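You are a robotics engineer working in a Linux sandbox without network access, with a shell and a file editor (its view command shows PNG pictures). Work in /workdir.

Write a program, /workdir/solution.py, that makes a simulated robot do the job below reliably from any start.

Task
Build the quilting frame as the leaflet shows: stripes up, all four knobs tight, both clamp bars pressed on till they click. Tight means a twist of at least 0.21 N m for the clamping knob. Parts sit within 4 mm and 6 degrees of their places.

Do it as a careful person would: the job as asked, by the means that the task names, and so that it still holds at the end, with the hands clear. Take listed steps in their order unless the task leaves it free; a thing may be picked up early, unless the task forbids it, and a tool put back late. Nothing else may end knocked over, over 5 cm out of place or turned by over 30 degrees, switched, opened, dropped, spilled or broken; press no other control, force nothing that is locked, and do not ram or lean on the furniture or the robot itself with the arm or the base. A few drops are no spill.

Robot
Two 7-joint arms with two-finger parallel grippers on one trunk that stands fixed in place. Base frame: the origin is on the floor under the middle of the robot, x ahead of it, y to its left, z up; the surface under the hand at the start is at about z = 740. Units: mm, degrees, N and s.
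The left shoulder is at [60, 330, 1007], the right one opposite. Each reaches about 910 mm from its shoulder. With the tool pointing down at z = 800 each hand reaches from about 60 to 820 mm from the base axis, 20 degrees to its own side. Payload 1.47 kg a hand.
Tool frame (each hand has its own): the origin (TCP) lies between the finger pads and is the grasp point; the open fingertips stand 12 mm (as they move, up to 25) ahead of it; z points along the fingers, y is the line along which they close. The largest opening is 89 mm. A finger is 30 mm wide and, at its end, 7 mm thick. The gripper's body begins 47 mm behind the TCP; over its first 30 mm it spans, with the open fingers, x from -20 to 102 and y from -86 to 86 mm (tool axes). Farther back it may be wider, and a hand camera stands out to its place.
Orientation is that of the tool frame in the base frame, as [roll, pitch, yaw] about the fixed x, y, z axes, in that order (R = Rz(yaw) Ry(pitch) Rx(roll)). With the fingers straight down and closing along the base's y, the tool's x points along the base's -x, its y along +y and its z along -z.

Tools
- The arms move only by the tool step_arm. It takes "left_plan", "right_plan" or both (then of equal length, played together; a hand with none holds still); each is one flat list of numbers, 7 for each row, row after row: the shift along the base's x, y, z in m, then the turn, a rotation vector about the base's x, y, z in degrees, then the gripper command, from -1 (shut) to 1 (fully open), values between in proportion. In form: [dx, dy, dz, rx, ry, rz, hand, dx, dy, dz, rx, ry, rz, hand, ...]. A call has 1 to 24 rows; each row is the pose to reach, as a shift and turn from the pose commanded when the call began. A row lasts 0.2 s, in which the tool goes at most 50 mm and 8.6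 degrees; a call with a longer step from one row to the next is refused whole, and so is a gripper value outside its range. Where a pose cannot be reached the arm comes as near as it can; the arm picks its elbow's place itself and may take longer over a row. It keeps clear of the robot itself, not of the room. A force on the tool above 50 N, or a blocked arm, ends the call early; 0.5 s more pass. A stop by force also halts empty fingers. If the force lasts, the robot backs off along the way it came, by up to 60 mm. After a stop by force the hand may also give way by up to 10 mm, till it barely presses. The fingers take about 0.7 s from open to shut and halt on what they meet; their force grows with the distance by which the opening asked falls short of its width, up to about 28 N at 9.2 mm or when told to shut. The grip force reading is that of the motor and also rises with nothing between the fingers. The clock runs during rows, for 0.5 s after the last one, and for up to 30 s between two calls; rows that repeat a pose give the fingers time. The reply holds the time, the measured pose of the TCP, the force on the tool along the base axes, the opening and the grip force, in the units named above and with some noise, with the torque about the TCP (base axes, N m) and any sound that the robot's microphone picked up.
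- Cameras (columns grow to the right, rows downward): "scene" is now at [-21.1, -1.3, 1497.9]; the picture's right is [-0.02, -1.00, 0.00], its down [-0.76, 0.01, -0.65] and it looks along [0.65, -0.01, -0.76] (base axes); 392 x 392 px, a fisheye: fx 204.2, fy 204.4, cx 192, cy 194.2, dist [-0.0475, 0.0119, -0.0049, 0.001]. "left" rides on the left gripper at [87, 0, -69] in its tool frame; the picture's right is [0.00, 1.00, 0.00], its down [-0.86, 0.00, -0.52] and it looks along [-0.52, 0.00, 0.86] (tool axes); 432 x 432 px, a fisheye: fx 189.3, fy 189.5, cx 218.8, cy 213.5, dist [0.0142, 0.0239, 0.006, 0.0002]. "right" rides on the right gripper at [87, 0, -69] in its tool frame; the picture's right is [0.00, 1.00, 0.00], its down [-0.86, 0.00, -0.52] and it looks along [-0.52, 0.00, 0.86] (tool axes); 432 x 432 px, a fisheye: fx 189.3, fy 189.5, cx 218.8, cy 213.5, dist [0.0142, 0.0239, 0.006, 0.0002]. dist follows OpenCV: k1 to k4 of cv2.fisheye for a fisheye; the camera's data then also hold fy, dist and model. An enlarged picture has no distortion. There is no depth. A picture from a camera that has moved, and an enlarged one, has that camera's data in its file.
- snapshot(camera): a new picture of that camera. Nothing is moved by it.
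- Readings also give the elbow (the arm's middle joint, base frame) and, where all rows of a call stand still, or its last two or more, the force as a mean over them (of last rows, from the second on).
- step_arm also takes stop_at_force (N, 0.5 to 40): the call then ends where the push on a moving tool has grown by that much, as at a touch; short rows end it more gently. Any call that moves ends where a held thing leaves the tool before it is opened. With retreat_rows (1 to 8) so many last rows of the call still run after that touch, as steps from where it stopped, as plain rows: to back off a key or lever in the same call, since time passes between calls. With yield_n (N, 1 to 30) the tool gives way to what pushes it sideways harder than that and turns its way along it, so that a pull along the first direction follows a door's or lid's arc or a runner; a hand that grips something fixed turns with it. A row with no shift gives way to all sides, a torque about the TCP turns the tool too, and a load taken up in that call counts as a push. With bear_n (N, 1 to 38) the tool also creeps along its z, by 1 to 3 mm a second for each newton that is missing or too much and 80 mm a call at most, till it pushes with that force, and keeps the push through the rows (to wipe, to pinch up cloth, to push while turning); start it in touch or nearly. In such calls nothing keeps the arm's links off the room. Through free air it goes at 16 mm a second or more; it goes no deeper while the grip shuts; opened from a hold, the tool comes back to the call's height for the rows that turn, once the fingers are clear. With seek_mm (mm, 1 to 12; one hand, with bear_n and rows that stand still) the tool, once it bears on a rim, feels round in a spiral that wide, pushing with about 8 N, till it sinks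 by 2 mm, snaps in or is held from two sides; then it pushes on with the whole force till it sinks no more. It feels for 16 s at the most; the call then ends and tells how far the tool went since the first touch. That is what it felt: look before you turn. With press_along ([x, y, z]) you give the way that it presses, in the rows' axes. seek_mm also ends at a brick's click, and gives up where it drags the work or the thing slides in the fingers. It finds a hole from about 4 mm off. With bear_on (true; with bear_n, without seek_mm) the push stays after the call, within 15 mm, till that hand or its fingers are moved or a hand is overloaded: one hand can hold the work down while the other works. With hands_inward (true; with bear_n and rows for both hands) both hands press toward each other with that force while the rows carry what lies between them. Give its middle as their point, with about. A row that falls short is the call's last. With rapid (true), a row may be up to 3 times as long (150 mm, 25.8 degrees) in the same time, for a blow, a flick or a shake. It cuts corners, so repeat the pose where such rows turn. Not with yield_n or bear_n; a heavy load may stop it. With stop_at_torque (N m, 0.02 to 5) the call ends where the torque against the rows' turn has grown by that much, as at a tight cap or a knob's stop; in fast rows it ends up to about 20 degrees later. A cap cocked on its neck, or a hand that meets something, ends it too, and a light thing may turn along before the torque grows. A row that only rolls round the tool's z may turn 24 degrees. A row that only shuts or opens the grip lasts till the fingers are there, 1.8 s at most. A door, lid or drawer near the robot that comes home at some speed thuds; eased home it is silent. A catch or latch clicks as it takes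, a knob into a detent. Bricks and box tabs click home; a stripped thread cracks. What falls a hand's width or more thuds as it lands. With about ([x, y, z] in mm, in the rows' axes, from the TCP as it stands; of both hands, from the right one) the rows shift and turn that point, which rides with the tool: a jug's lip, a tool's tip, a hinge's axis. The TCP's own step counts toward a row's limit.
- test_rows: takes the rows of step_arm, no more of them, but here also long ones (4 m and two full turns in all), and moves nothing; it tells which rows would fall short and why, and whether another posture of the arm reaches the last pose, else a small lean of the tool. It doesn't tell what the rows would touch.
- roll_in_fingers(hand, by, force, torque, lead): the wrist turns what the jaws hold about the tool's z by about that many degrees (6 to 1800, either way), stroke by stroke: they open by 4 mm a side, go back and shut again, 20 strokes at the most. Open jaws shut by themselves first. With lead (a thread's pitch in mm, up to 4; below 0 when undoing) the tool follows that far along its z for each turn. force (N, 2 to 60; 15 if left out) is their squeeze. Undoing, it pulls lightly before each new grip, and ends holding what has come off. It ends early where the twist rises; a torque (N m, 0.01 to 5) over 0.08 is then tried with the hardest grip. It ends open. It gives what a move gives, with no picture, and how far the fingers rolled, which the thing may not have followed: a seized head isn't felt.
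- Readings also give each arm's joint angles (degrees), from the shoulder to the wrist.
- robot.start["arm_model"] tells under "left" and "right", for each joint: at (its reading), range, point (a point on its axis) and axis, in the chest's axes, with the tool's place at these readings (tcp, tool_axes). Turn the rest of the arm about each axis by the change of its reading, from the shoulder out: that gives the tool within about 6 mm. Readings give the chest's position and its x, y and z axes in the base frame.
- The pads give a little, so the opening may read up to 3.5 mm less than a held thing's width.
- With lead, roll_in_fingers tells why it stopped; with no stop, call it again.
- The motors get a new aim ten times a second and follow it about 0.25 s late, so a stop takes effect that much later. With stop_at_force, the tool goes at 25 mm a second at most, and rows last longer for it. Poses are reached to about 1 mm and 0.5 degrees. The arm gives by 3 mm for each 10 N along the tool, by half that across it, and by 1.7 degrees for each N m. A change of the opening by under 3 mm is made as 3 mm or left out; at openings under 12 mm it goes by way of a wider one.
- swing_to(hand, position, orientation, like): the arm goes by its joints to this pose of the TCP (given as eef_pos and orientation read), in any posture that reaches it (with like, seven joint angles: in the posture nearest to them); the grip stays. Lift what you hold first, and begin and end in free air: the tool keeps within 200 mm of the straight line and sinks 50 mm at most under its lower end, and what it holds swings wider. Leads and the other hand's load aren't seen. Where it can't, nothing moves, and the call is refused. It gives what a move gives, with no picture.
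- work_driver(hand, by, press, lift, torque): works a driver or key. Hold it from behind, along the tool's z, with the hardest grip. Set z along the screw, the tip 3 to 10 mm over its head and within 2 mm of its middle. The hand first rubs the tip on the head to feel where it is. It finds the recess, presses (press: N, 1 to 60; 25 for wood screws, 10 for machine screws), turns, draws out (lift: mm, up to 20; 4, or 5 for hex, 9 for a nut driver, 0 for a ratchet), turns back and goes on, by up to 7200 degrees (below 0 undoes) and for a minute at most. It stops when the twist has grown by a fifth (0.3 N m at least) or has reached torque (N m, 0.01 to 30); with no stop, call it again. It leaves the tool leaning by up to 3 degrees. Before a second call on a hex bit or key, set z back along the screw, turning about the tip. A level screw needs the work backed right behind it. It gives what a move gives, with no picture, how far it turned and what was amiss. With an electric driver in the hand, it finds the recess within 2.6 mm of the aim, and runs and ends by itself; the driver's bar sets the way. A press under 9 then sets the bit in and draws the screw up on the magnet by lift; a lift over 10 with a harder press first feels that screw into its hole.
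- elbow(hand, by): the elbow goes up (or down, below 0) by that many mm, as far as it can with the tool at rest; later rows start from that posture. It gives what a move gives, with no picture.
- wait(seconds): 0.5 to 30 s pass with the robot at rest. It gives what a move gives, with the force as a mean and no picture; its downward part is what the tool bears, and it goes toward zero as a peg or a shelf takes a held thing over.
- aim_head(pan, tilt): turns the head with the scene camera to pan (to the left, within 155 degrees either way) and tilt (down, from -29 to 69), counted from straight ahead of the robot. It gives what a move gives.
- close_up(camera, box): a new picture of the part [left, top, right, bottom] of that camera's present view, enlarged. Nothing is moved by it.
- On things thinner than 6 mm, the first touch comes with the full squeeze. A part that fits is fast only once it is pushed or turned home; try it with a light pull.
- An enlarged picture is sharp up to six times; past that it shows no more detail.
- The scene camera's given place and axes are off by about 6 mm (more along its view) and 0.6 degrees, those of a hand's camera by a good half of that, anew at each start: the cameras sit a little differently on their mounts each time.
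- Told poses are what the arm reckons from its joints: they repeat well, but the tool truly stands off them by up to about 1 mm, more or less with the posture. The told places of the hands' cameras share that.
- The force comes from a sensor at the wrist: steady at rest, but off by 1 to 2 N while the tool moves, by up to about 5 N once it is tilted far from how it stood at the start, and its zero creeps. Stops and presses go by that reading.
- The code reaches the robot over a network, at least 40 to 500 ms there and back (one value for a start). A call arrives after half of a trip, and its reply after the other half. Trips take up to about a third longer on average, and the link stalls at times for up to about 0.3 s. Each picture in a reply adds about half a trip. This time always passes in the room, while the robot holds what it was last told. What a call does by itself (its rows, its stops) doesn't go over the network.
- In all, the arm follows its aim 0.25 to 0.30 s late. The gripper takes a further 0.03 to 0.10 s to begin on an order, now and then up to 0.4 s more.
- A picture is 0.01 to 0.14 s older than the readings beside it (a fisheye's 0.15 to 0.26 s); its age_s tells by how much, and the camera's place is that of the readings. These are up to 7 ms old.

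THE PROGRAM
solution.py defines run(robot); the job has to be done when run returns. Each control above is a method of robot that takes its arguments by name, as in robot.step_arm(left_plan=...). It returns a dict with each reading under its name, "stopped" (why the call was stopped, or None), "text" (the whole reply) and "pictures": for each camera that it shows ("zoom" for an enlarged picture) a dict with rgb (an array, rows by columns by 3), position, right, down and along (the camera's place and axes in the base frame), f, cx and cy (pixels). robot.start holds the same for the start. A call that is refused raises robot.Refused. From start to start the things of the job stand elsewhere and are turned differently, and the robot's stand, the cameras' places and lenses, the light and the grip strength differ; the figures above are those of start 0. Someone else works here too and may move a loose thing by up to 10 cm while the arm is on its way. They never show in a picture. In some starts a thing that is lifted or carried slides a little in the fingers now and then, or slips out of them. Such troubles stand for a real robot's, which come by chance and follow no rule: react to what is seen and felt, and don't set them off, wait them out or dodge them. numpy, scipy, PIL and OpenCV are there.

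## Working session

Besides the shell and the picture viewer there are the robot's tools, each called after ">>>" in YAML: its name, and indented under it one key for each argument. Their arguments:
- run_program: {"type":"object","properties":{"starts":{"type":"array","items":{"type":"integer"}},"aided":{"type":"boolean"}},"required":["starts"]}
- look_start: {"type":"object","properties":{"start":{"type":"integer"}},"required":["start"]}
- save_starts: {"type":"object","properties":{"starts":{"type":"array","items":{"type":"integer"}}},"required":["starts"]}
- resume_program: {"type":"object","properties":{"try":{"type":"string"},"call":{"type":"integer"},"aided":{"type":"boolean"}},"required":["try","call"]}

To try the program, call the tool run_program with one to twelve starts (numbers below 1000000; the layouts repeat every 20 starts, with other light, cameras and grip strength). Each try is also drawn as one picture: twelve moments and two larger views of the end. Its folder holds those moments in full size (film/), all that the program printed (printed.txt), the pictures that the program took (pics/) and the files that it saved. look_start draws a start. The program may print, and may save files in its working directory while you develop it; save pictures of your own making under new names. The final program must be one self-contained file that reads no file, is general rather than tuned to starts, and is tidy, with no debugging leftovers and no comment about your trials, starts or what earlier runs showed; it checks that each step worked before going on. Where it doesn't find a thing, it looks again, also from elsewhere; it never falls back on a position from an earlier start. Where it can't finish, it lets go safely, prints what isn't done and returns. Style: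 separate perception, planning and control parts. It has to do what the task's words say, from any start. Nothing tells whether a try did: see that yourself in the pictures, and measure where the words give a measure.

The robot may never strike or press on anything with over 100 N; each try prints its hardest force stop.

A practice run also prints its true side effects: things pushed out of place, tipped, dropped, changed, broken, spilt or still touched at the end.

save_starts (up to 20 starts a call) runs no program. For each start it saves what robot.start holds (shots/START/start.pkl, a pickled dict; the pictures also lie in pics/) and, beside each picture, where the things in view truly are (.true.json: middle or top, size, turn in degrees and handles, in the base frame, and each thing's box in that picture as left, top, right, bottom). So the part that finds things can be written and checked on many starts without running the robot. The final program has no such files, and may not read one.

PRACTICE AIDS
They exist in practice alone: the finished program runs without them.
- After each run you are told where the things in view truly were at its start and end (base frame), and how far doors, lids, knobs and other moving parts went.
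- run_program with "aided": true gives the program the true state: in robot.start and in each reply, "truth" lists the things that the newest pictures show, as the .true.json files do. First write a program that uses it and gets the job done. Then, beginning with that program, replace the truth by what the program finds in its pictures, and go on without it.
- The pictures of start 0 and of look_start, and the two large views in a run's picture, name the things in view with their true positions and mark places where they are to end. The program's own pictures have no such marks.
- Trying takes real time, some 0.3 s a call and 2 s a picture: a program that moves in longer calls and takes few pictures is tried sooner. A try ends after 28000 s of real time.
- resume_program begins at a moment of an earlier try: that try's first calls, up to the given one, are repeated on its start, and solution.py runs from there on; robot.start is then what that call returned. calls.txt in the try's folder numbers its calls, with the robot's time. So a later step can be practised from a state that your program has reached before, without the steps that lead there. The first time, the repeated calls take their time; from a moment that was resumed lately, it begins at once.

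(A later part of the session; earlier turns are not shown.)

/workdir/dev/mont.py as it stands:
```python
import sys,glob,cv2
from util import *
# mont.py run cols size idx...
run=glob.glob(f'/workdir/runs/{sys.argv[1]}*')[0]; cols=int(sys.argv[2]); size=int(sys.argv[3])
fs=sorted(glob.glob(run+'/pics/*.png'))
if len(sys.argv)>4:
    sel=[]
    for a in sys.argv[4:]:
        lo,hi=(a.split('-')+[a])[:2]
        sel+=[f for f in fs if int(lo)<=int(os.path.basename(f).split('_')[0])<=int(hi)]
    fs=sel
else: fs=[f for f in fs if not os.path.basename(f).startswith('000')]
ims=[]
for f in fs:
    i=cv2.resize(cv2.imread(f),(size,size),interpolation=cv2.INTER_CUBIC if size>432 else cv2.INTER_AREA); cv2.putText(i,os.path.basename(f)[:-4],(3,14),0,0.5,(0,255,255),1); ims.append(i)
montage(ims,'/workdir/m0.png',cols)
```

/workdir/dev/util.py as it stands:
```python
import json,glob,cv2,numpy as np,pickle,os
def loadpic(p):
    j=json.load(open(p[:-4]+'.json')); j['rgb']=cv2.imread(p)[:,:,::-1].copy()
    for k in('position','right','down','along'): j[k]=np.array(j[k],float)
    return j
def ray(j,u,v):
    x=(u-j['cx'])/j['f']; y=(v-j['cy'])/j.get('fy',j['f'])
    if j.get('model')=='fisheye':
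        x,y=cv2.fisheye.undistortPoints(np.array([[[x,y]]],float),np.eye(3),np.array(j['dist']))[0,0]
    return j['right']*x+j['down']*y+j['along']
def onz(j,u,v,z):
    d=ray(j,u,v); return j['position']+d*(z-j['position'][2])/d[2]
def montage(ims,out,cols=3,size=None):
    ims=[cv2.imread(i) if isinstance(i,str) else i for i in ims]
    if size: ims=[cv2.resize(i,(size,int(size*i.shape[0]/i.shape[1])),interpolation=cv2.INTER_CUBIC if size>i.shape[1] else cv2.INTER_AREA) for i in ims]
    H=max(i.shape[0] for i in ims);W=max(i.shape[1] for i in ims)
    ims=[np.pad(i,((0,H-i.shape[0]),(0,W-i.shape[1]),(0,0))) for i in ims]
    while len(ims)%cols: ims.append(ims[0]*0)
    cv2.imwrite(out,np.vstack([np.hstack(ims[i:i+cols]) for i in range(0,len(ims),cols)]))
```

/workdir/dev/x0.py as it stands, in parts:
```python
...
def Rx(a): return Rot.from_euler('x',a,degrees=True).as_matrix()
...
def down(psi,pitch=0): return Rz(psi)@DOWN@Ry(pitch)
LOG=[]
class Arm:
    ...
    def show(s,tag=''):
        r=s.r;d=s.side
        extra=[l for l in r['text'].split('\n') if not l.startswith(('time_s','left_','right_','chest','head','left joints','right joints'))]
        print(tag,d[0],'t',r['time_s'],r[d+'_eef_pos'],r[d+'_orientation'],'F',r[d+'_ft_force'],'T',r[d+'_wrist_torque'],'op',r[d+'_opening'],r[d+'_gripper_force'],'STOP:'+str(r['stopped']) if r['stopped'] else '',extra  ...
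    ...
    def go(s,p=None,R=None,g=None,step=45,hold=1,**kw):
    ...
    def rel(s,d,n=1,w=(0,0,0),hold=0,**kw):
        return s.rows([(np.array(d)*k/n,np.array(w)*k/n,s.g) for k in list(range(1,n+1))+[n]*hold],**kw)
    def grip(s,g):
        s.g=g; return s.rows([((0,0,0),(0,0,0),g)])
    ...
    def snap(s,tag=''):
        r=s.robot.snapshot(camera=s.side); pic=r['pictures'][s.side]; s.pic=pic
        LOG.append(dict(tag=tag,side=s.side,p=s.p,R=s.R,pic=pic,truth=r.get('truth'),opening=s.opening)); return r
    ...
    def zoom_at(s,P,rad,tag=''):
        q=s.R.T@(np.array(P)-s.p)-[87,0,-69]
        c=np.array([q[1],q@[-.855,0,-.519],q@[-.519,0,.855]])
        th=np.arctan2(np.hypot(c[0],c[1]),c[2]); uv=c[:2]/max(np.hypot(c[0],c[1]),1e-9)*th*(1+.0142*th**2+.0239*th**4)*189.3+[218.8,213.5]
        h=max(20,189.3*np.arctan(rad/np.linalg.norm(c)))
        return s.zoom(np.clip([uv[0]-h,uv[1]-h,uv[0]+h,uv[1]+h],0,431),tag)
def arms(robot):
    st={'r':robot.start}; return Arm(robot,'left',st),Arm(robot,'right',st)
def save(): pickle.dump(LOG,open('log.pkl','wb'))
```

View /workdir/m0.png

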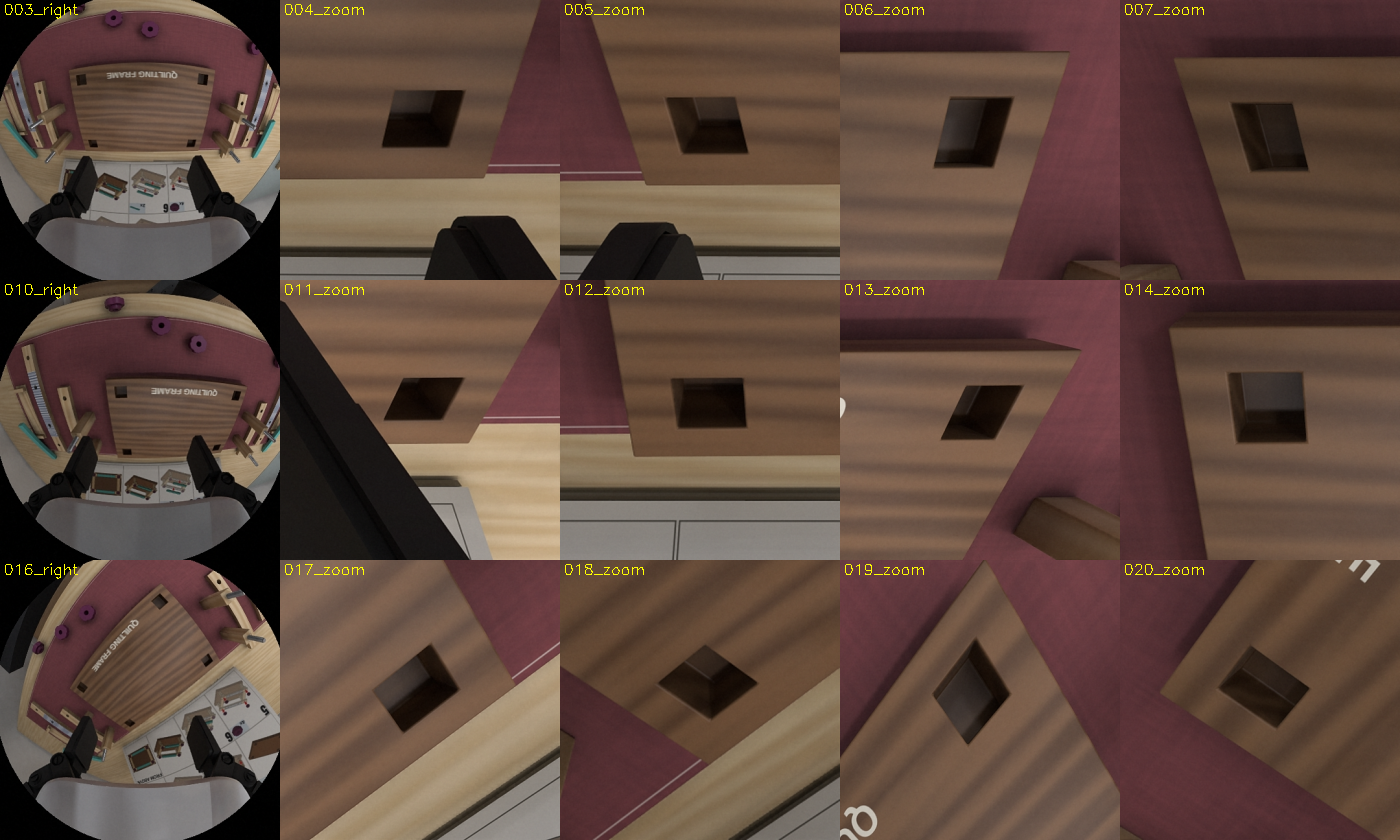

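```bash
cd /workdir; cat > dev/g0.py <<'E'
import numpy as np, cv2
from scipy.spatial.transform import Rotation as Rot
def unit(v):
    v=np.asarray(v,float); return v/np.maximum(np.linalg.norm(v,axis=-1,keepdims=True),1e-12)
def pose(R=np.eye(3),p=(0,0,0)):
    T=np.eye(4);T[:3,:3]=R;T[:3,3]=p;return T
def app(T,P): return np.asarray(P,float)@T[:3,:3].T+T[:3,3]
def nudge(T,x): return T@pose(Rot.from_rotvec(x[3:6],degrees=True).as_matrix(),x[:3])
class View:
    def __init__(s,pic,cal):
        s.pic=pic;s.cal=cal
        s.img=np.sqrt(pic['rgb'].astype(np.float32)/255+.01)
        s.img=cv2.GaussianBlur(s.img,(0,0),0.7)
        A=np.array([pic['right'],pic['down'],pic['along']],float);U,_,V=np.linalg.svd(A);s.A=U@V
        s.fish=pic.get('model')=='fisheye'
    def frame(s,cal=None):
        c=s.cal if cal is None else cal
        return np.array(s.pic['position'])+c[:3]@s.A, Rot.from_rotvec(c[3:6],degrees=True).as_matrix()@s.A
    def project(s,P,cal=None):
        c=s.cal if cal is None else cal
        o,A=s.frame(c);q=(P-o)@A.T;pic=s.pic
        r=np.maximum(np.hypot(q[...,0],q[...,1]),1e-9);th=np.arctan2(r,q[...,2])
        if s.fish:
            k=pic['dist'];t=th*th;m=th*(1+t*(k[0]+c[9]/100+t*(k[1]+t*(k[2]+t*k[3]))))/r*(1+c[6]/100)
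            return np.stack([pic['f']*m*q[...,0]+pic['cx']+c[7],pic['fy']*m*q[...,1]+pic['cy']+c[8]],-1)
        m=pic['f']/np.maximum(q[...,2],1e-3)*(1+c[10]/100)
        return np.stack([m*q[...,0]+pic['cx']+c[11],m*q[...,1]+pic['cy']+c[12]],-1)
def seg(a,b,n1,n2,n):
    t=((np.arange(n)+.5)/n*.84+.08)[:,None];a=np.array(a,float);b=np.array(b,float)
    return np.hstack([a+(b-a)*t,np.tile([*unit(b-a),*n1,*n2],(n,1))])
def rect(c,sx,sy,nx,ny,convex=True,nz=1):
    c=np.array(c,float);E=[];up=(0,0,nz)
    for s in(1,-1):
        E.append(seg(c+[-sx/2,s*sy/2,0],c+[sx/2,s*sy/2,0],up,(0,s,0) if convex else up,nx))
        E.append(seg(c+[s*sx/2,-sy/2,0],c+[s*sx/2,sy/2,0],up,(s,0,0) if convex else up,ny))
    return np.vstack(E)
def box(c,size,n):
    c=np.array(c,float);sx,sy,sz=size
    E=[rect(c+[0,0,sz/2],sx,sy,n[0],n[1]),rect(c-[0,0,sz/2],sx,sy,n[0],n[1],nz=-1)]
    for a in(1,-1):
        for b in(1,-1): E.append(seg(c+[a*sx/2,b*sy/2,-sz/2],c+[a*sx/2,b*sy/2,sz/2],(a,0,0),(0,b,0),n[2]))
    return np.vstack(E)
def circle(c,r,n,nz=1,convex=False):
    a=np.arange(n)*2*np.pi/n;d=np.stack([np.cos(a),np.sin(a),0*a],1);up=np.tile([0,0,nz],(n,1))
    return np.hstack([np.array(c)+r*d,np.cross([0,0,1],d),up,d if convex else up])
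def outline(z0,z1,r,eye,n,c=(0,0)):
    d=eye[:2]-c;a=np.arctan2(d[1],d[0]);h=np.arccos(min(1,r/np.linalg.norm(d)));E=[]
    for s in(1,-1):
        q=np.array(c)+r*np.array([np.cos(a+s*h),np.sin(a+s*h)]);e=unit([*d,0]);E.append(seg([*q,z0],[*q,z1],e,e,n))
    return np.vstack(E)
def match(v,T,E,mm,sig):
    o,_=v.frame();P=app(T,E[:,:3]);e=unit(o-P)@T[:3,:3]
    ok=np.maximum((e*E[:,6:9]).sum(1),(e*E[:,9:12]).sum(1))>.05
    uv=v.project(P);t=v.project(app(T,E[:,:3]+.1*E[:,3:6]))-uv;t=unit(t);n=np.stack([-t[:,1],t[:,0]],1)
    side=unit(np.cross(unit(o-P),E[:,3:6]@T[:3,:3].T));sc=np.abs(((v.project(P+.1*side)-uv)*n).sum(1))*10
    H=v.img.shape[0];ok&=(uv>4).all(1)&(uv<H-5).all(1)
    if v.fish: ok&=np.hypot(*(uv-H/2).T)<H*.5
    i=np.flatnonzero(ok)
    if not len(i): return i,uv[i],n[i],sc[i],sc[i]
    uv,n,t,sc=uv[i],n[i],t[i],sc[i]
    K=int(np.clip(mm*np.median(sc),2,60))+1;s=np.arange(-K,K+1.)
    G=uv[:,None,None]+s[None,:,None,None]*n[:,None,None]+np.array([-1.5,0,1.5])[None,None,:,None]*t[:,None,None]
    G=G.reshape(len(i),-1,2).astype(np.float32)
    pr=cv2.remap(v.img,G[...,0],G[...,1],cv2.INTER_LINEAR,borderMode=cv2.BORDER_REPLICATE).reshape(len(i),len(s),3,3).mean(2)
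    g=np.linalg.norm(pr[:,2:]-pr[:,:-2],axis=2);s=s[1:-1]
    pk=np.zeros_like(g,bool);pk[:,1:-1]=(g[:,1:-1]>=g[:,2:])&(g[:,1:-1]>g[:,:-2])
    w=np.minimum(g,.12)*pk*np.exp(-.5*(s/np.maximum(sig*sc[:,None],1))**2);k=np.clip(w.argmax(1),1,len(s)-2);a=np.arange(len(i))
    g0,g1,g2=g[a,k-1],g[a,k],g[a,k+1];d=s[k]+np.clip(.5*(g0-g2)/np.minimum(g0-2*g1+g2,-1e-6),-.5,.5)
    return i,uv+d[:,None]*n,n,sc,np.minimum(g1/.08,1)*(w.max(1)>0)
E
cd dev; cat > cal.py <<'E'
from g0 import *; import pickle,sys
from scipy.optimize import least_squares
def bundle(views,model,dims,T,freecal,freedim,sched=((6,4),(4,2),(2,1),(1.5,.7),(1,.5)),fixT=False):
    cal=views[0].cal;dims=np.array(dims,float)
    for mm,sig in sched:
        eyes=[app(np.linalg.inv(T),v.frame()[0]) for v in views]
        M=[match(v,T,model(dims,e),mm,sig) for v,e in zip(views,eyes)]
        def un(x):
            c=cal.copy();c[freecal]+=x[6:6+len(freecal)];d=dims.copy();d[freedim]+=x[6+len(freecal):];return nudge(T,x[:6]),c,d
        def res(x,raw=False):
            T2,c,d=un(x);out=[]
            for v,e,(i,uv,n,sc,w) in zip(views,eyes,M):
                r=((v.project(app(T2,model(d,e)[i,:3]),c)-uv)*n).sum(1)/sc
                out.append(r[w>.5] if raw else r*w)
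            return out if raw else np.concatenate(out+[x*1e-2])
        x=least_squares(res,np.zeros(6+len(freecal)+len(freedim)),loss='cauchy',f_scale=sig/3,max_nfev=12).x
        rr=res(x,True);T,c,dims=un(x);cal[:]=c
    return T,dims,rr
def base(d,eye):
    return np.vstack([rect((0,0,0),d[0],d[1],60,90)]+[rect((a*d[2],b*d[3],0),d[4],d[4],10,10,False) for a in(1,-1) for b in(1,-1)])
if __name__=='__main__':
  np.set_printoptions(precision=2,suppress=True,linewidth=200)
  L=pickle.load(open('/workdir/runs/003_start0/log.pkl','rb'))
  for name,free,sel in [('zoom6',[0,1,2,3,4,5],'z'),('zoom7',[0,1,2,3,4,5,10],'z'),('all',list(range(13)),'zf')]:
    cal=np.zeros(13);V=[View(l['pic'],cal) for l in L if ('z' if 'box' in l else 'f') in sel]
    T,d,rr=bundle(V,base,[190,280,72,116,21],pose(p=(473,-178,770)),free,[2,3,4])
    print(name,cal,T[:3,3],Rot.from_matrix(T[:3,:3]).as_rotvec(degrees=True),d);print(np.array([np.median(np.abs(r)) for r in rr]))
E
time python3 cal.py
```

```text
zoom6 [-0.09 -0.95 15.21  0.26  0.01 -0.3   0.    0.    0.    0.    0.    0.    0.  ] [ 473.7  -178.79  758.74] [-0.02  0.01  0.01] [190.   280.    72.12 115.19  20.95]
[0.41 0.14 0.08 0.13 0.03 0.14 0.19 0.11 0.13 0.11 0.13 0.1  0.07 0.13 0.05 0.11 0.17 0.05 0.13 0.08 0.24 0.09 0.07 0.07 0.12 0.07 0.1  0.04 0.12 0.08 0.1  0.11 0.19 0.1  0.14 0.05]
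zoom7 [-0.08 -0.85 14.91  0.27  0.01 -0.29  0.    0.    0.    0.    0.04  0.    0.  ] [ 473.71 -178.79  758.99] [-0.02  0.02  0.01] [190.   280.    72.12 115.19  20.95]
[0.41 0.14 0.08 0.13 0.03 0.14 0.18 0.1  0.12 0.11 0.14 0.09 0.06 0.13 0.06 0.1  0.17 0.05 0.12 0.08 0.23 0.1  0.08 0.08 0.12 0.07 0.11 0.05 0.12 0.09 0.1  0.11 0.19 0.1  0.14 0.04]
all [-0.26 -0.68 13.42  0.32 -0.02 -0.28 -1.58 -0.5   3.9   1.35  0.15 -0.23 -1.55] [ 473.69 -178.78  760.4 ] [-0.01  0.01  0.03] [190.   280.    72.13 115.18  20.93]
[0.37 0.42 0.15 0.08 0.11 0.29 0.03 0.12 0.16 0.06 0.52 0.13 0.12 0.17 0.09 0.32 0.1  0.14 0.07 0.08 0.84 0.15 0.05 0.12 0.09 0.12 0.29 0.13 0.07 0.09 0.27 0.06 0.03 0.09 0.04 0.71 0.09 0.09 0.09
 0.12 0.25 0.18 0.09 0.19 0.03]
real	0m47.841s
user	0m59.744s
sys	0m0.232s
```

```bash
cd /workdir; cat > dev/e2.py <<'E'
def run(robot):
    L,R=arms(robot)
    B=np.array([473,-178,770.])
    L.go([330,330,1050])
    def views(A,P,rad,tag,vs):
        for psi,pitch,off,z in vs:
            A.go([P[0]+off[0],P[1]+off[1],z],down(psi,pitch),hold=3); A.zoom_at(P,rad,tag)
    for psi,pitch,off,z in [(0,0,(0,0),930),(0,-25,(-40,0),950),(-90,0,(-30,0),930),(-180,0,(-90,0),950),(-90,-25,(-30,0),950)]:
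        R.go([B[0]+off[0],B[1]+off[1],z],down(psi,pitch),hold=3);R.show(psi)
        for a,b in ((1,1),(1,-1),(-1,1),(-1,-1)):
            R.zoom_at(B+[72*a,115*b,0],40,f'sock')
        R.snap('base')
    R.go([380,-300,950],down(0))
    views(R,[458,-368,802],75,'leg',[(0,0,(-100,0),900),(0,0,(-60,-100),900),(-90,0,(-40,80),900)])
    views(R,[482,-416,754],110,'short',[(0,0,(0,0),900),(0,0,(0,-80),900)])
    views(R,[428,-488,754],150,'long',[(0,0,(0,0),900),(0,0,(60,-60),900)])
    views(R,[540,-563,760],110,'bar',[(0,0,(0,0),880),(-90,0,(0,80),880)])
    R.go([380,-400,950],down(0))
    views(R,[254,-299,755],25,'sknob',[(0,0,(50,0),830),(-90,0,(0,-10),830),(-90,0,(0,-120),830)])
    views(R,[292,-227,756],25,'knob',[(-90,0,(0,-87),830),(-90,0,(0,30),810),(0,0,(-30,0),810)])
    R.go([350,-150,950],down(0))
    # side views of the right gripper from the left camera
    L.go([350,200,1000],down(0))
    L.go([350,150,1000],Rx(-60)@down(-90),hold=3);L.show()
    for psi,g in ((0,89),(-90,89),(-90,55),(-90,30),(-90,10)):
        R.go([350,-150,950],down(psi),g=g,hold=5);R.show()
        L.zoom_at(R.p+[0,0,40],110,'grip'); LOG[-1].update(op=R.opening,Rp=R.p,RR=R.R)
        if g==89: L.zoom_at(R.p+[0,0,150],250,'grip'); LOG[-1].update(op=R.opening,Rp=R.p,RR=R.R)
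        R.snap('fingers')
    save()
E
cat dev/x0.py dev/e2.py > solution.py
```

```text
(no output)
```

>>> run_program:
  starts: [0]

```text
start 0: the program ran to its end; ended at 91 s after 83 calls; force stops 0; side effects: none; picture: runs/004_start0/film.png
truly, at the start (base frame, mm): frame base middle [473.0, -178.0, 759.0], turned -90.0 degrees; frame leg middle [533.0, 12.0, 802.0], turned -90.0 degrees; frame leg middle [533.0, -368.0, 802.0], turned -90.0 degrees; frame leg middle [458.0, 12.0, 802.0], turned -90.0 degrees; frame leg middle [458.0, -368.0, 802.0], turned -90.0 degrees; short rail middle [512.0, 65.0, 754.0], turned -177.0 degrees; striped long rail middle [428.0, 132.0, 754.0], turned 0.0 degrees; short rail middle [482.0, -416.0, 754.0], turned -1.0 degrees; striped long rail middle [428.0, -488.0, 754.0], turned 0.0 degrees; clamping knob middle [308.0, 67.0, 756.0], turned 63.0 degrees; clamping knob middle [316.0, -164.0, 756.0], turned 20.0 degrees; clamping knob middle [292.0, -227.0, 756.0], turned -34.0 degrees; clamping knob middle [254.0, -299.0, 755.0], turned -85.0 degrees; clamp bar middle [546.0, 209.0, 759.0], turned 16.0 degrees; clamp bar middle [540.0, -563.0, 760.0], turned -173.0 degrees; bar rest middle [448.0, 197.0, 755.0], turned -90.0 degrees
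truly, at the end (base frame, mm): frame base middle [473.0, -178.0, 759.0], turned -90.0 degrees; frame leg middle [533.0, 12.0, 802.0], turned -90.0 degrees; frame leg middle [533.0, -368.0, 802.0], turned -90.0 degrees; frame leg middle [458.0, 12.0, 802.0], turned -90.0 degrees; frame leg middle [458.0, -368.0, 802.0], turned -90.0 degrees; short rail middle [512.0, 65.0, 754.0], turned -177.0 degrees; striped long rail middle [428.0, 132.0, 754.0], turned 0.0 degrees; short rail middle [482.0, -416.0, 754.0], turned -1.0 degrees; striped long rail middle [428.0, -488.0, 754.0], turned 0.0 degrees; clamping knob middle [308.0, 67.0, 756.0], turned 63.0 degrees; clamping knob middle [316.0, -164.0, 756.0], turned 20.0 degrees; clamping knob middle [292.0, -227.0, 756.0], turned -34.0 degrees; clamping knob middle [254.0, -299.0, 755.0], turned -85.0 degrees; clamp bar middle [546.0, 209.0, 759.0], turned 16.0 degrees; clamp bar middle [540.0, -563.0, 760.0], turned -173.0 degrees; red project board middle [428.0, -178.0, 744.0], turned -90.0 degrees
0 r t 4.2 [473.0, -177.9, 929.8] [-180.0, 0.0, -179.9] F [0.0, 0.0, 0.2] T [-0.01, 0.0, 0.0] op 88.8 0.1  
0 r t 7.4 [432.7, -177.9, 950.1] [179.9, 25.1, 179.7] F [-1.6, 0.6, 0.0] T [-0.07, -0.2, -0.01] op 88.8 0.1  
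-90 r t 12.4 [443.3, -178.2, 929.8] [-179.8, -0.1, 90.0] F [-0.1, 0.2, 0.0] T [-0.02, -0.01, 0.01] op 88.8 0.0  
-180 r t 17.2 [383.0, -178.0, 950.5] [-180.0, 0.0, 0.3] F [-0.1, 0.3, 0.1] T [-0.04, -0.01, 0.01] op 88.8 0.1  
-90 r t 22.0 [442.8, -177.8, 949.8] [179.9, 25.0, 89.7] F [-0.3, -0.1, -0.2] T [0.01, -0.05, 0.01] op 88.8 0.1  
 l t 76.0 [349.9, 161.2, 1001.0] [-166.7, 45.1, 121.1] F [-1.4, -1.6, 0.6] T [0.22, -0.11, 0.19] op 88.8 0.1  ['left hand out of reach, approached as far as the arm can: row 11 (row 11: joint 2, 7 at its end (1 is at the shoulder); short by 3.0 mm and 11.0 degrees)']
 r t 77.9 [350.3, -149.6, 949.7] [180.0, 0.0, 179.7] F [-0.1, -0.1, 0.2] T [0.0, -0.01, 0.0] op 88.8 0.0  
 r t 82.6 [350.4, -150.0, 949.9] [-180.0, 0.1, 90.1] F [-0.1, -0.1, 0.3] T [0.01, -0.01, 0.01] op 88.8 0.0  
 r t 85.2 [349.5, -150.0, 950.0] [-180.0, 0.1, 90.1] F [-0.1, -0.1, 0.2] T [0.0, -0.02, 0.0] op 54.8 0.1  
 r t 87.7 [350.5, -150.1, 949.9] [-180.0, 0.1, 90.1] F [-0.2, 0.0, 0.2] T [0.0, -0.03, 0.0] op 30.0 0.1  
 r t 90.1 [349.4, -150.8, 950.3] [180.0, -0.4, 90.1] F [0.0, 0.1, 0.4] T [-0.02, 0.01, 0.0] op 10.0 0.0
```

```bash
cd /workdir; cd dev; python3 mont.py 004 6 250 37-200
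```

```text
(no output)
```

View /workdir/m0.png

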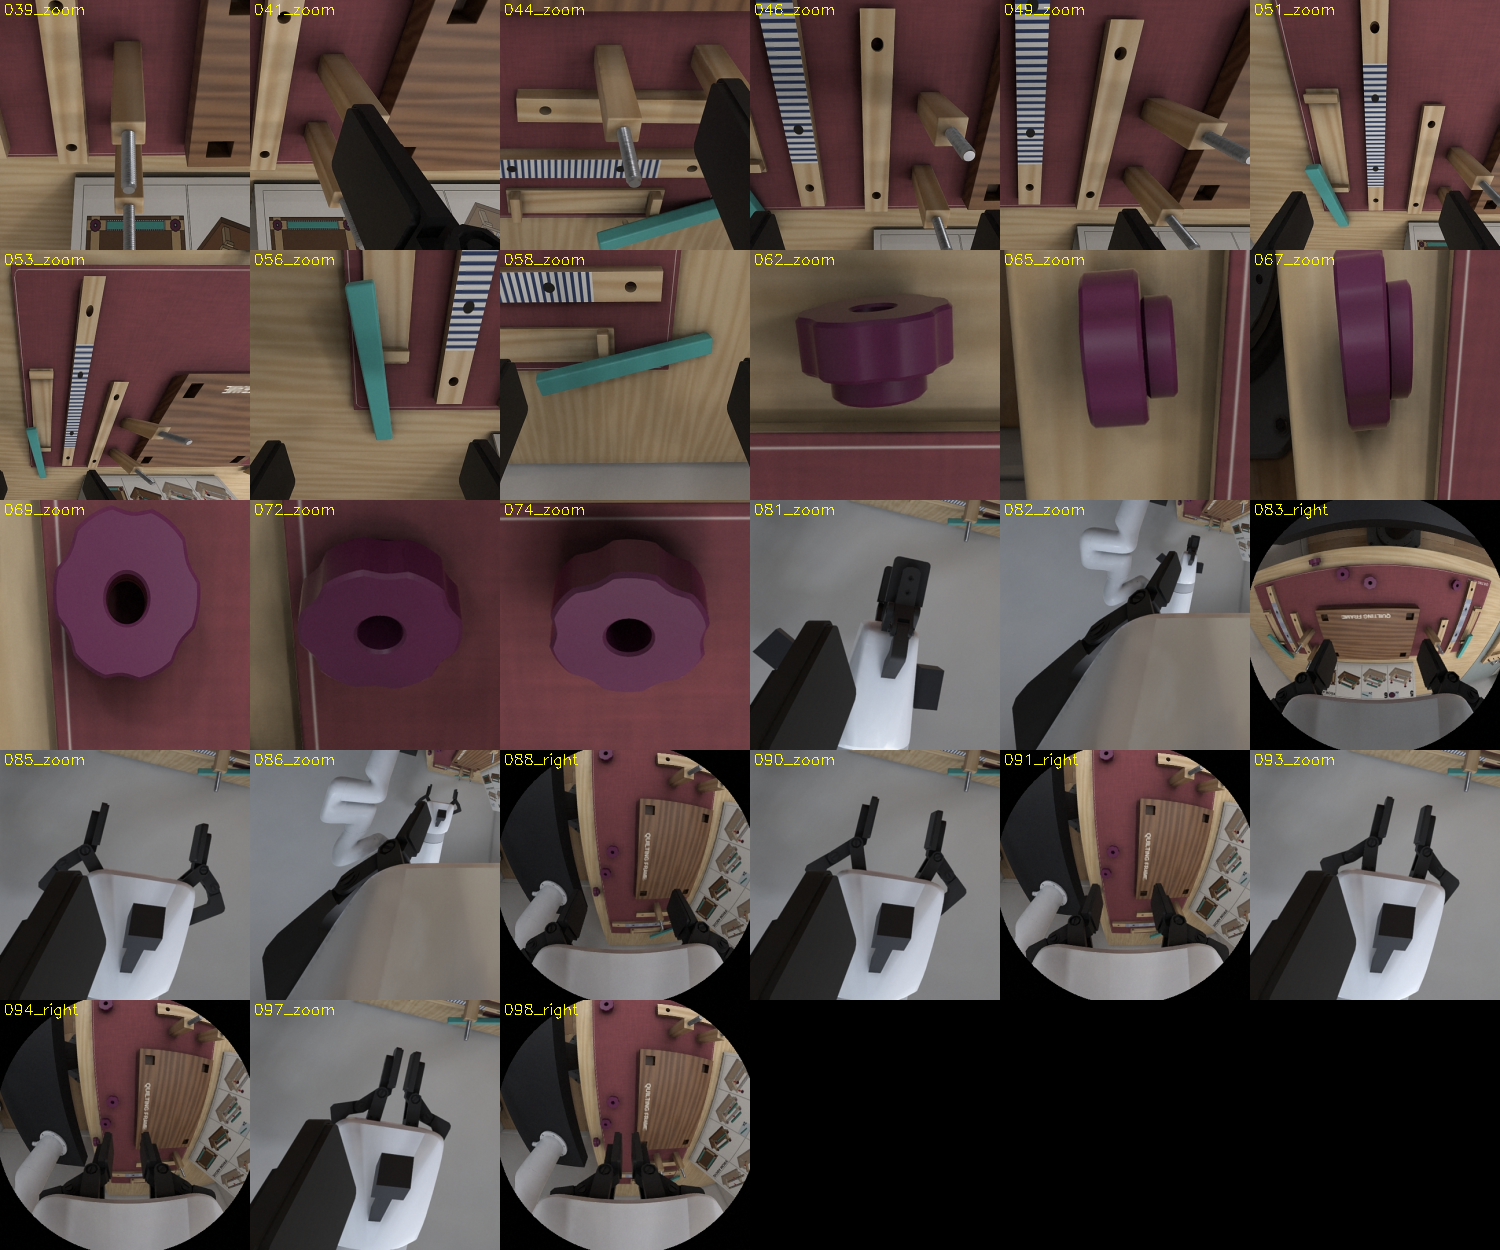

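```bash
cd /workdir/dev; cat > geo.py <<'E'
from cal import *
from util import montage
np.set_printoptions(precision=2,suppress=True,linewidth=200)
L=pickle.load(open('/workdir/runs/004_start0/log.pkl','rb'))
cal=np.zeros(13);V=[View(l['pic'],cal) for l in L if l['tag']=='sock']
T,d,rr=bundle(V,base,[190,280,72,115,21],pose(p=(473,-178,770)),[0,1,2,3,4,5],[4])
print(cal,T[:3,3],Rot.from_matrix(T[:3,:3]).as_rotvec(degrees=True),d);print(np.array([np.median(np.abs(r)) for r in rr]))
c0=cal.copy();V2=[View(l['pic'],c0) for l in L if l['tag']=='base']
for free in ([],[6],[6,7,8,9]):
    T2,d,rr=bundle(V2,base,[190,280,72,115,21],T,free,[]);print(c0,T2[:3,3],np.array([np.median(np.abs(r)) for r in rr]))
ims=[]
def draw(V,model,d,T):
    for v in V:
        im=cv2.resize(v.pic['rgb'][:,:,::-1].copy(),None,fx=1,fy=1);e=app(np.linalg.inv(T),v.frame()[0])
        for u in v.project(app(T,model(d,e)[:,:3])): cv2.circle(im,(int(round(u[0])),int(round(u[1]))),0,(0,255,0),-1)
        ims.append(im)
def go(tag,model,d,T,free,**k):
    V=[View(l['pic'],cal) for l in L if l['tag']==tag]
    T,d,rr=bundle(V,model,d,T,[],free,**k);print(tag,T[:3,3],Rot.from_matrix(T[:3,:3]).as_euler('xyz',degrees=True),d,np.array([np.median(np.abs(r)) for r in rr]));draw(V,model,d,T)
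Rz=lambda a:Rot.from_euler('z',a,degrees=True).as_matrix()
go('leg',lambda d,e:np.vstack([box((0,0,d[0]/2),(d[3],d[3],d[0]),(8,8,25)),outline(d[0],d[1],d[2],e,15),circle((0,0,d[1]),d[2],12,convex=True)]),[70,109,4,20],pose(p=(458,-368,748)),[0,1,2,3])
go('short',lambda d,e:np.vstack([rect((0,0,0),d[0],d[1],60,8)]+[circle((a*d[2],0,0),d[3],16) for a in(1,-1)]),[190,26,72,4.5],pose(Rz(-1),p=(482,-416,760)),[2,3])
go('long',lambda d,e:np.vstack([rect((0,0,0),d[0],d[1],60,8)]+[circle((a*d[2],0,0),d[3],16) for a in(1,-1)]+[circle((a*d[4],0,0),d[5],16) for a in(1,-1)]),[280,26,115,4.5,50,4],pose(Rz(0),p=(428,-488,760)),[2,3,4,5])
def knob(d,e): return np.vstack([circle((0,0,0),d[0],32,convex=True),circle((0,0,-d[1]),d[0],32,nz=-1,convex=True),circle((0,0,0),d[2],16),circle((0,0,-d[3]),d[4],24,nz=-1,convex=True),outline(-d[1],0,d[0],e,6),outline(-d[3],-d[1]-2,d[4],e,4)])
go('knob',knob,[14.5,11,4.3,17,9.5],pose(p=(292,-227,765)),[0,1,2],sched=((3,2),(2,1),(1,.5)))
go('sknob',knob,[14.5,11,4.3,17,9.5],pose(Rot.from_euler('zy',[0,-90],degrees=True).as_matrix(),p=(246,-299,755)),[0,1,3,4],sched=((3,2),(2,1),(2,1),(1,.5)))
montage(ims,'/workdir/m0.png',4)
E
time python3 geo.py
```

```text
[-1.05  3.67 -3.86  0.21 -0.46  0.31  0.    0.    0.    0.    0.    0.    0.  ] [ 474.25 -178.    777.46] [-0.08 -0.01  0.81] [190.   280.    72.   115.    20.89]
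[0.05 0.06 0.07 0.04 0.68 0.31 0.3  0.17 0.13 0.03 0.14 0.12 0.08 0.04 0.13 0.04 0.3  0.24 0.17 0.02]
[-1.05  3.67 -3.86  0.21 -0.46  0.31  0.    0.    0.    0.    0.    0.    0.  ] [ 473.32 -178.26  777.6 ] [0.88 0.43 0.56 0.48 0.32]
[-1.05  3.67 -3.86  0.21 -0.46  0.31 -0.7   0.    0.    0.    0.    0.    0.  ] [ 473.74 -178.24  778.68] [1.27 0.23 0.59 0.13 0.53]
[-1.05  3.67 -3.86  0.21 -0.46  0.31 -0.57 -0.47  0.33  0.29  0.    0.    0.  ] [ 474.31 -178.62  777.93] [0.19 0.95 0.44 0.11 0.62]
leg [ 460.6  -366.07  747.64] [ 0.47 -2.2   3.42] [ 68.15 109.24   4.11  20.96] [0.12 0.21 0.24]
short [ 475.66 -416.53  768.62] [-1.56  0.11 -0.05] [190.    26.    71.81   4.73] [0.08 0.02]
long [ 424.8  -489.04  766.27] [4.85 0.25 0.76] [280.    26.   113.1    3.93  47.04   4.15] [0.31 0.07]
knob [ 292.7  -227.13  766.52] [-1.91  1.97 -2.78] [15.51 11.24  4.65 17.    9.5 ] [0.3  0.3  0.12]
sknob [ 245.3  -298.66  754.92] [ 41.68 -85.86 -38.22] [15.01 12.04  4.3  18.54 10.77] [0.27 0.11 0.36]
real	0m13.046s
user	0m21.127s
sys	0m0.200s
```

View /workdir/m0.png

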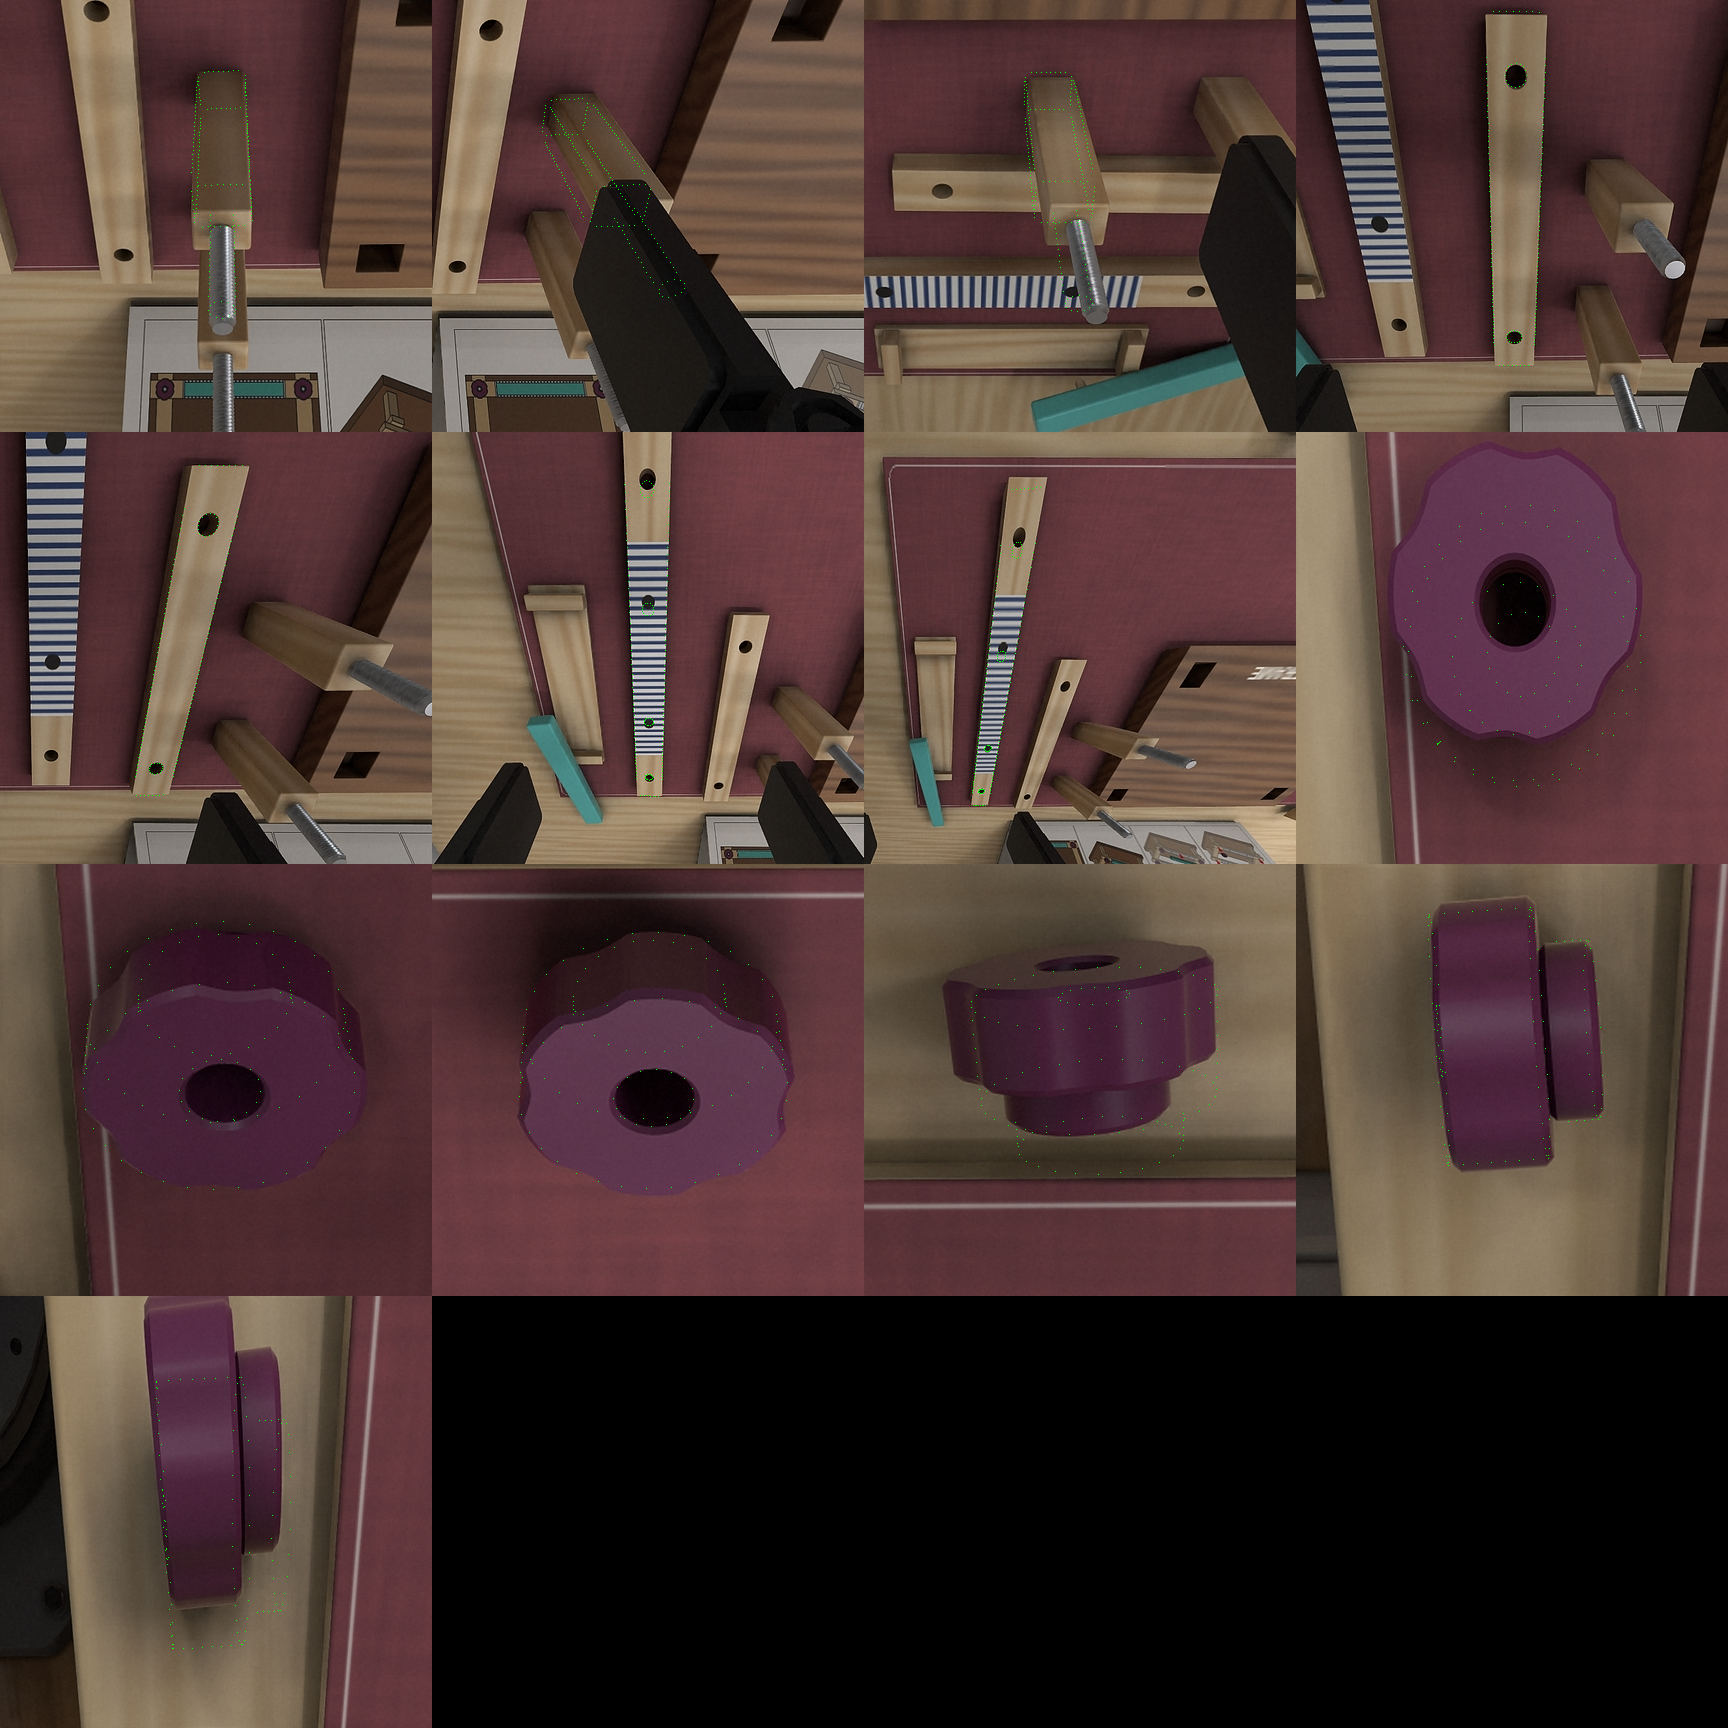

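```bash
cd /workdir; cat > dev/e3.py <<'E'
def tr(r,name,near=None):
    T=[t for t in r.get('truth',[]) if t['name']==name]
    if near is not None: T=sorted(T,key=lambda t:np.linalg.norm(np.array(t['centre'])-near))[:1]
    return [(t['centre'],t['yaw'],t['tilt']) for t in T]
def run(robot):
    L,R=arms(robot)
    B=np.array([473.4,-178.4,770.])
    L.go([330,330,1050])
    # finger tip heights
    R.go([330,-330,900]); 
    for g in (80,50,28,10):
        R.go([330,-330,790],g=g,hold=4); R.rel([0,0,-40],n=10,stop_at_force=3); R.show(f'touch {g}')
    R.go([330,-330,920],g=50)
    for A,a,b,leg in ((R,1,-1,(533,-368)),(R,-1,-1,(458,-368)),(L,1,1,(533,12)),(L,-1,1,(458,12))):
        if A is L and a==1: R.go([330,-400,1000])
        A.go([*leg,920],down(0),g=50); A.go([*leg,812],hold=2);A.show('at'); 
        A.zoom_at([*leg,800],70,'pre')
        A.grip(0);A.show('grip')
        A.go([*leg,900]);
        S=B+[72*a,115*b,0]
        A.go([S[0],S[1],900]); A.go([S[0],S[1],840],hold=3);A.show('over'); print(tr(A.zoom_at(A.p+[0,0,-30],70,'held'),'frame leg',A.p))
        A.rel([0,0,-30],n=10,stop_at_force=6);A.show('down')
        A.rel([0,0,0],n=5,bear_n=15,seek_mm=4);A.show('seek')
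        print(tr(A.zoom_at(A.p+[0,0,-30],70,'held'),'frame leg',A.p))
        A.grip(50);A.show('open');A.rel([0,0,90],n=3,hold=2)
        print(tr(A.zoom_at(S+[0,0,50],70,'placed'),'frame leg',A.p))
    save()
E
cat dev/x0.py dev/e3.py > solution.py
```

```text
(no output)
```

>>> run_program:
  starts: [0]
  aided: true

```text
start 0: the program ran to its end; ended at 145 s after 68 calls; force stops 0; side effects: none; picture: runs/005_start0/film.png
truly, at the start (base frame, mm): frame base middle [473.0, -178.0, 759.0], turned -90.0 degrees; frame leg middle [533.0, 12.0, 802.0], turned -90.0 degrees; frame leg middle [533.0, -368.0, 802.0], turned -90.0 degrees; frame leg middle [458.0, 12.0, 802.0], turned -90.0 degrees; frame leg middle [458.0, -368.0, 802.0], turned -90.0 degrees; short rail middle [512.0, 65.0, 754.0], turned -177.0 degrees; striped long rail middle [428.0, 132.0, 754.0], turned 0.0 degrees; short rail middle [482.0, -416.0, 754.0], turned -1.0 degrees; striped long rail middle [428.0, -488.0, 754.0], turned 0.0 degrees; clamping knob middle [308.0, 67.0, 756.0], turned 63.0 degrees; clamping knob middle [316.0, -164.0, 756.0], turned 20.0 degrees; clamping knob middle [292.0, -227.0, 756.0], turned -34.0 degrees; clamping knob middle [254.0, -299.0, 755.0], turned -85.0 degrees; clamp bar middle [546.0, 209.0, 759.0], turned 16.0 degrees; clamp bar middle [540.0, -563.0, 760.0], turned -173.0 degrees; bar rest middle [448.0, 197.0, 755.0], turned -90.0 degrees
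truly, at the end (base frame, mm): frame base middle [468.0, -179.0, 759.0], turned -89.0 degrees; frame leg middle [539.0, -63.0, 808.0], turned -90.0 degrees; frame leg middle [541.0, -293.0, 808.0], turned -90.0 degrees; frame leg middle [340.0, -62.0, 769.0], turned -93.0 degrees; frame leg middle [397.0, -295.0, 808.0], turned -89.0 degrees; short rail middle [512.0, 65.0, 754.0], turned -177.0 degrees; striped long rail middle [428.0, 132.0, 754.0], turned 0.0 degrees; short rail middle [482.0, -416.0, 754.0], turned -1.0 degrees; striped long rail middle [428.0, -488.0, 754.0], turned 0.0 degrees; clamping knob middle [308.0, 67.0, 756.0], turned 63.0 degrees; clamping knob middle [316.0, -164.0, 756.0], turned 20.0 degrees; clamping knob middle [292.0, -227.0, 756.0], turned -34.0 degrees; clamping knob middle [254.0, -299.0, 755.0], turned -85.0 degrees; clamp bar middle [546.0, 209.0, 759.0], turned 16.0 degrees; clamp bar middle [540.0, -563.0, 760.0], turned -173.0 degrees; red project board middle [428.0, -178.0, 744.0], turned -90.0 degrees
 [533.2, 12.2, 812.3] [180.0, 0.1, 180.0] F [-0.6, 0.2, -0.1] T [0.0, -0.08, 0.02] op 20.0 27.7  
over l t 93.7 [545.3, -63.1, 839.9] [180.0, 0.1, 180.0] F [-0.5, 0.1, -0.4] T [-0.01, -0.06, 0.02] op 20.0 27.8  
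[([545.0, -63.0, 830.0], -90.0, 0)]
down l t 95.6 [545.3, -63.3, 834.2] [180.0, 0.1, 180.0] F [-0.5, 0.6, 0.4] T [0.0, -0.02, 0.02] op 20.0 27.7 STOP:stopped in row 5 (left hand): the force on the tool changed by as much as was asked; the commanded pose now lies on the row's line, as far along as the tool got ["stopped in row 5 (left hand): the force on the tool changed by as much as was asked; the commanded pose now lies on the row's line, as far along as the tool got"]
seek l t 109.3 [539.5, -63.0, 818.1] [-179.6, -0.3, -179.8] F [-1.0, 0.3, 1.1] T [0.03, -0.09, 0.02] op 20.0 27.9 STOP:stopped in row 5 (left hand): it sank and bears again, or is held from two sides; the commanded pose is now the measured one ['the left tool went since the first touch: [-6.2, 0.7, -16.1]', 'stopped in row 5 (left hand): it sank and bears again, or is held from two sides; the commanded pose is now the measured one']
[([540.0, -63.0, 809.0], -90.0, 0)]
open l t 110.7 [539.5, -63.1, 818.0] [-179.7, -0.2, -179.8] F [-0.9, 0.0, 0.0] T [0.01, -0.13, 0.02] op 50.0 0.2  
[([539.0, -63.0, 808.0], -90.0, 0)]
at l t 115.9 [458.6, 10.8, 812.1] [-179.8, 0.1, -179.9] F [-0.5, 0.1, -0.1] T [-0.01, -0.06, 0.02] op 50.0 0.0  
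grip l t 117.5 [458.6, 10.9, 812.3] [-179.8, 0.1, -179.8] F [-0.6, 0.1, 0.0] T [0.01, -0.09, 0.02] op 20.0 28.1  
over l t 122.0 [401.2, -63.0, 839.8] [-179.8, 0.1, -179.8] F [-0.4, 0.0, -0.4] T [0.01, -0.05, 0.01] op 20.0 27.6  
[([401.0, -63.0, 830.0], -90.0, 0)]
down l t 123.9 [401.6, -63.6, 834.2] [-179.8, 0.1, -179.8] F [-0.5, 0.2, 0.6] T [0.01, -0.06, 0.01] op 20.0 28.0 STOP:stopped in row 5 (left hand): the force on the tool changed by as much as was asked; the commanded pose now lies on the row's line, as far along as the tool got ["stopped in row 5 (left hand): the force on the tool changed by as much as was asked; the commanded pose now lies on the row's line, as far along as the tool got"]
seek l t 141.2 [401.9, -63.3, 834.1] [-179.5, 0.7, 179.8] F [1.5, -0.6, 7.4] T [0.08, -0.22, 0.0] op 20.0 28.0  ['the left tool went since the first touch: [-0.1, 0.8, -0.1]']
[([402.0, -63.0, 825.0], -90.0, 1)]
open l t 142.9 [401.4, -63.1, 834.0] [-179.5, 0.6, 179.7] F [-0.2, -0.1, -0.2] T [0.03, -0.02, 0.01] op 50.0 0.1  
[([340.0, -62.0, 769.0], -93.0, 109)]
```

```bash
cd /workdir; cd dev; python3 mont.py 005 4 300 1-200
```

```text
(no output)
```

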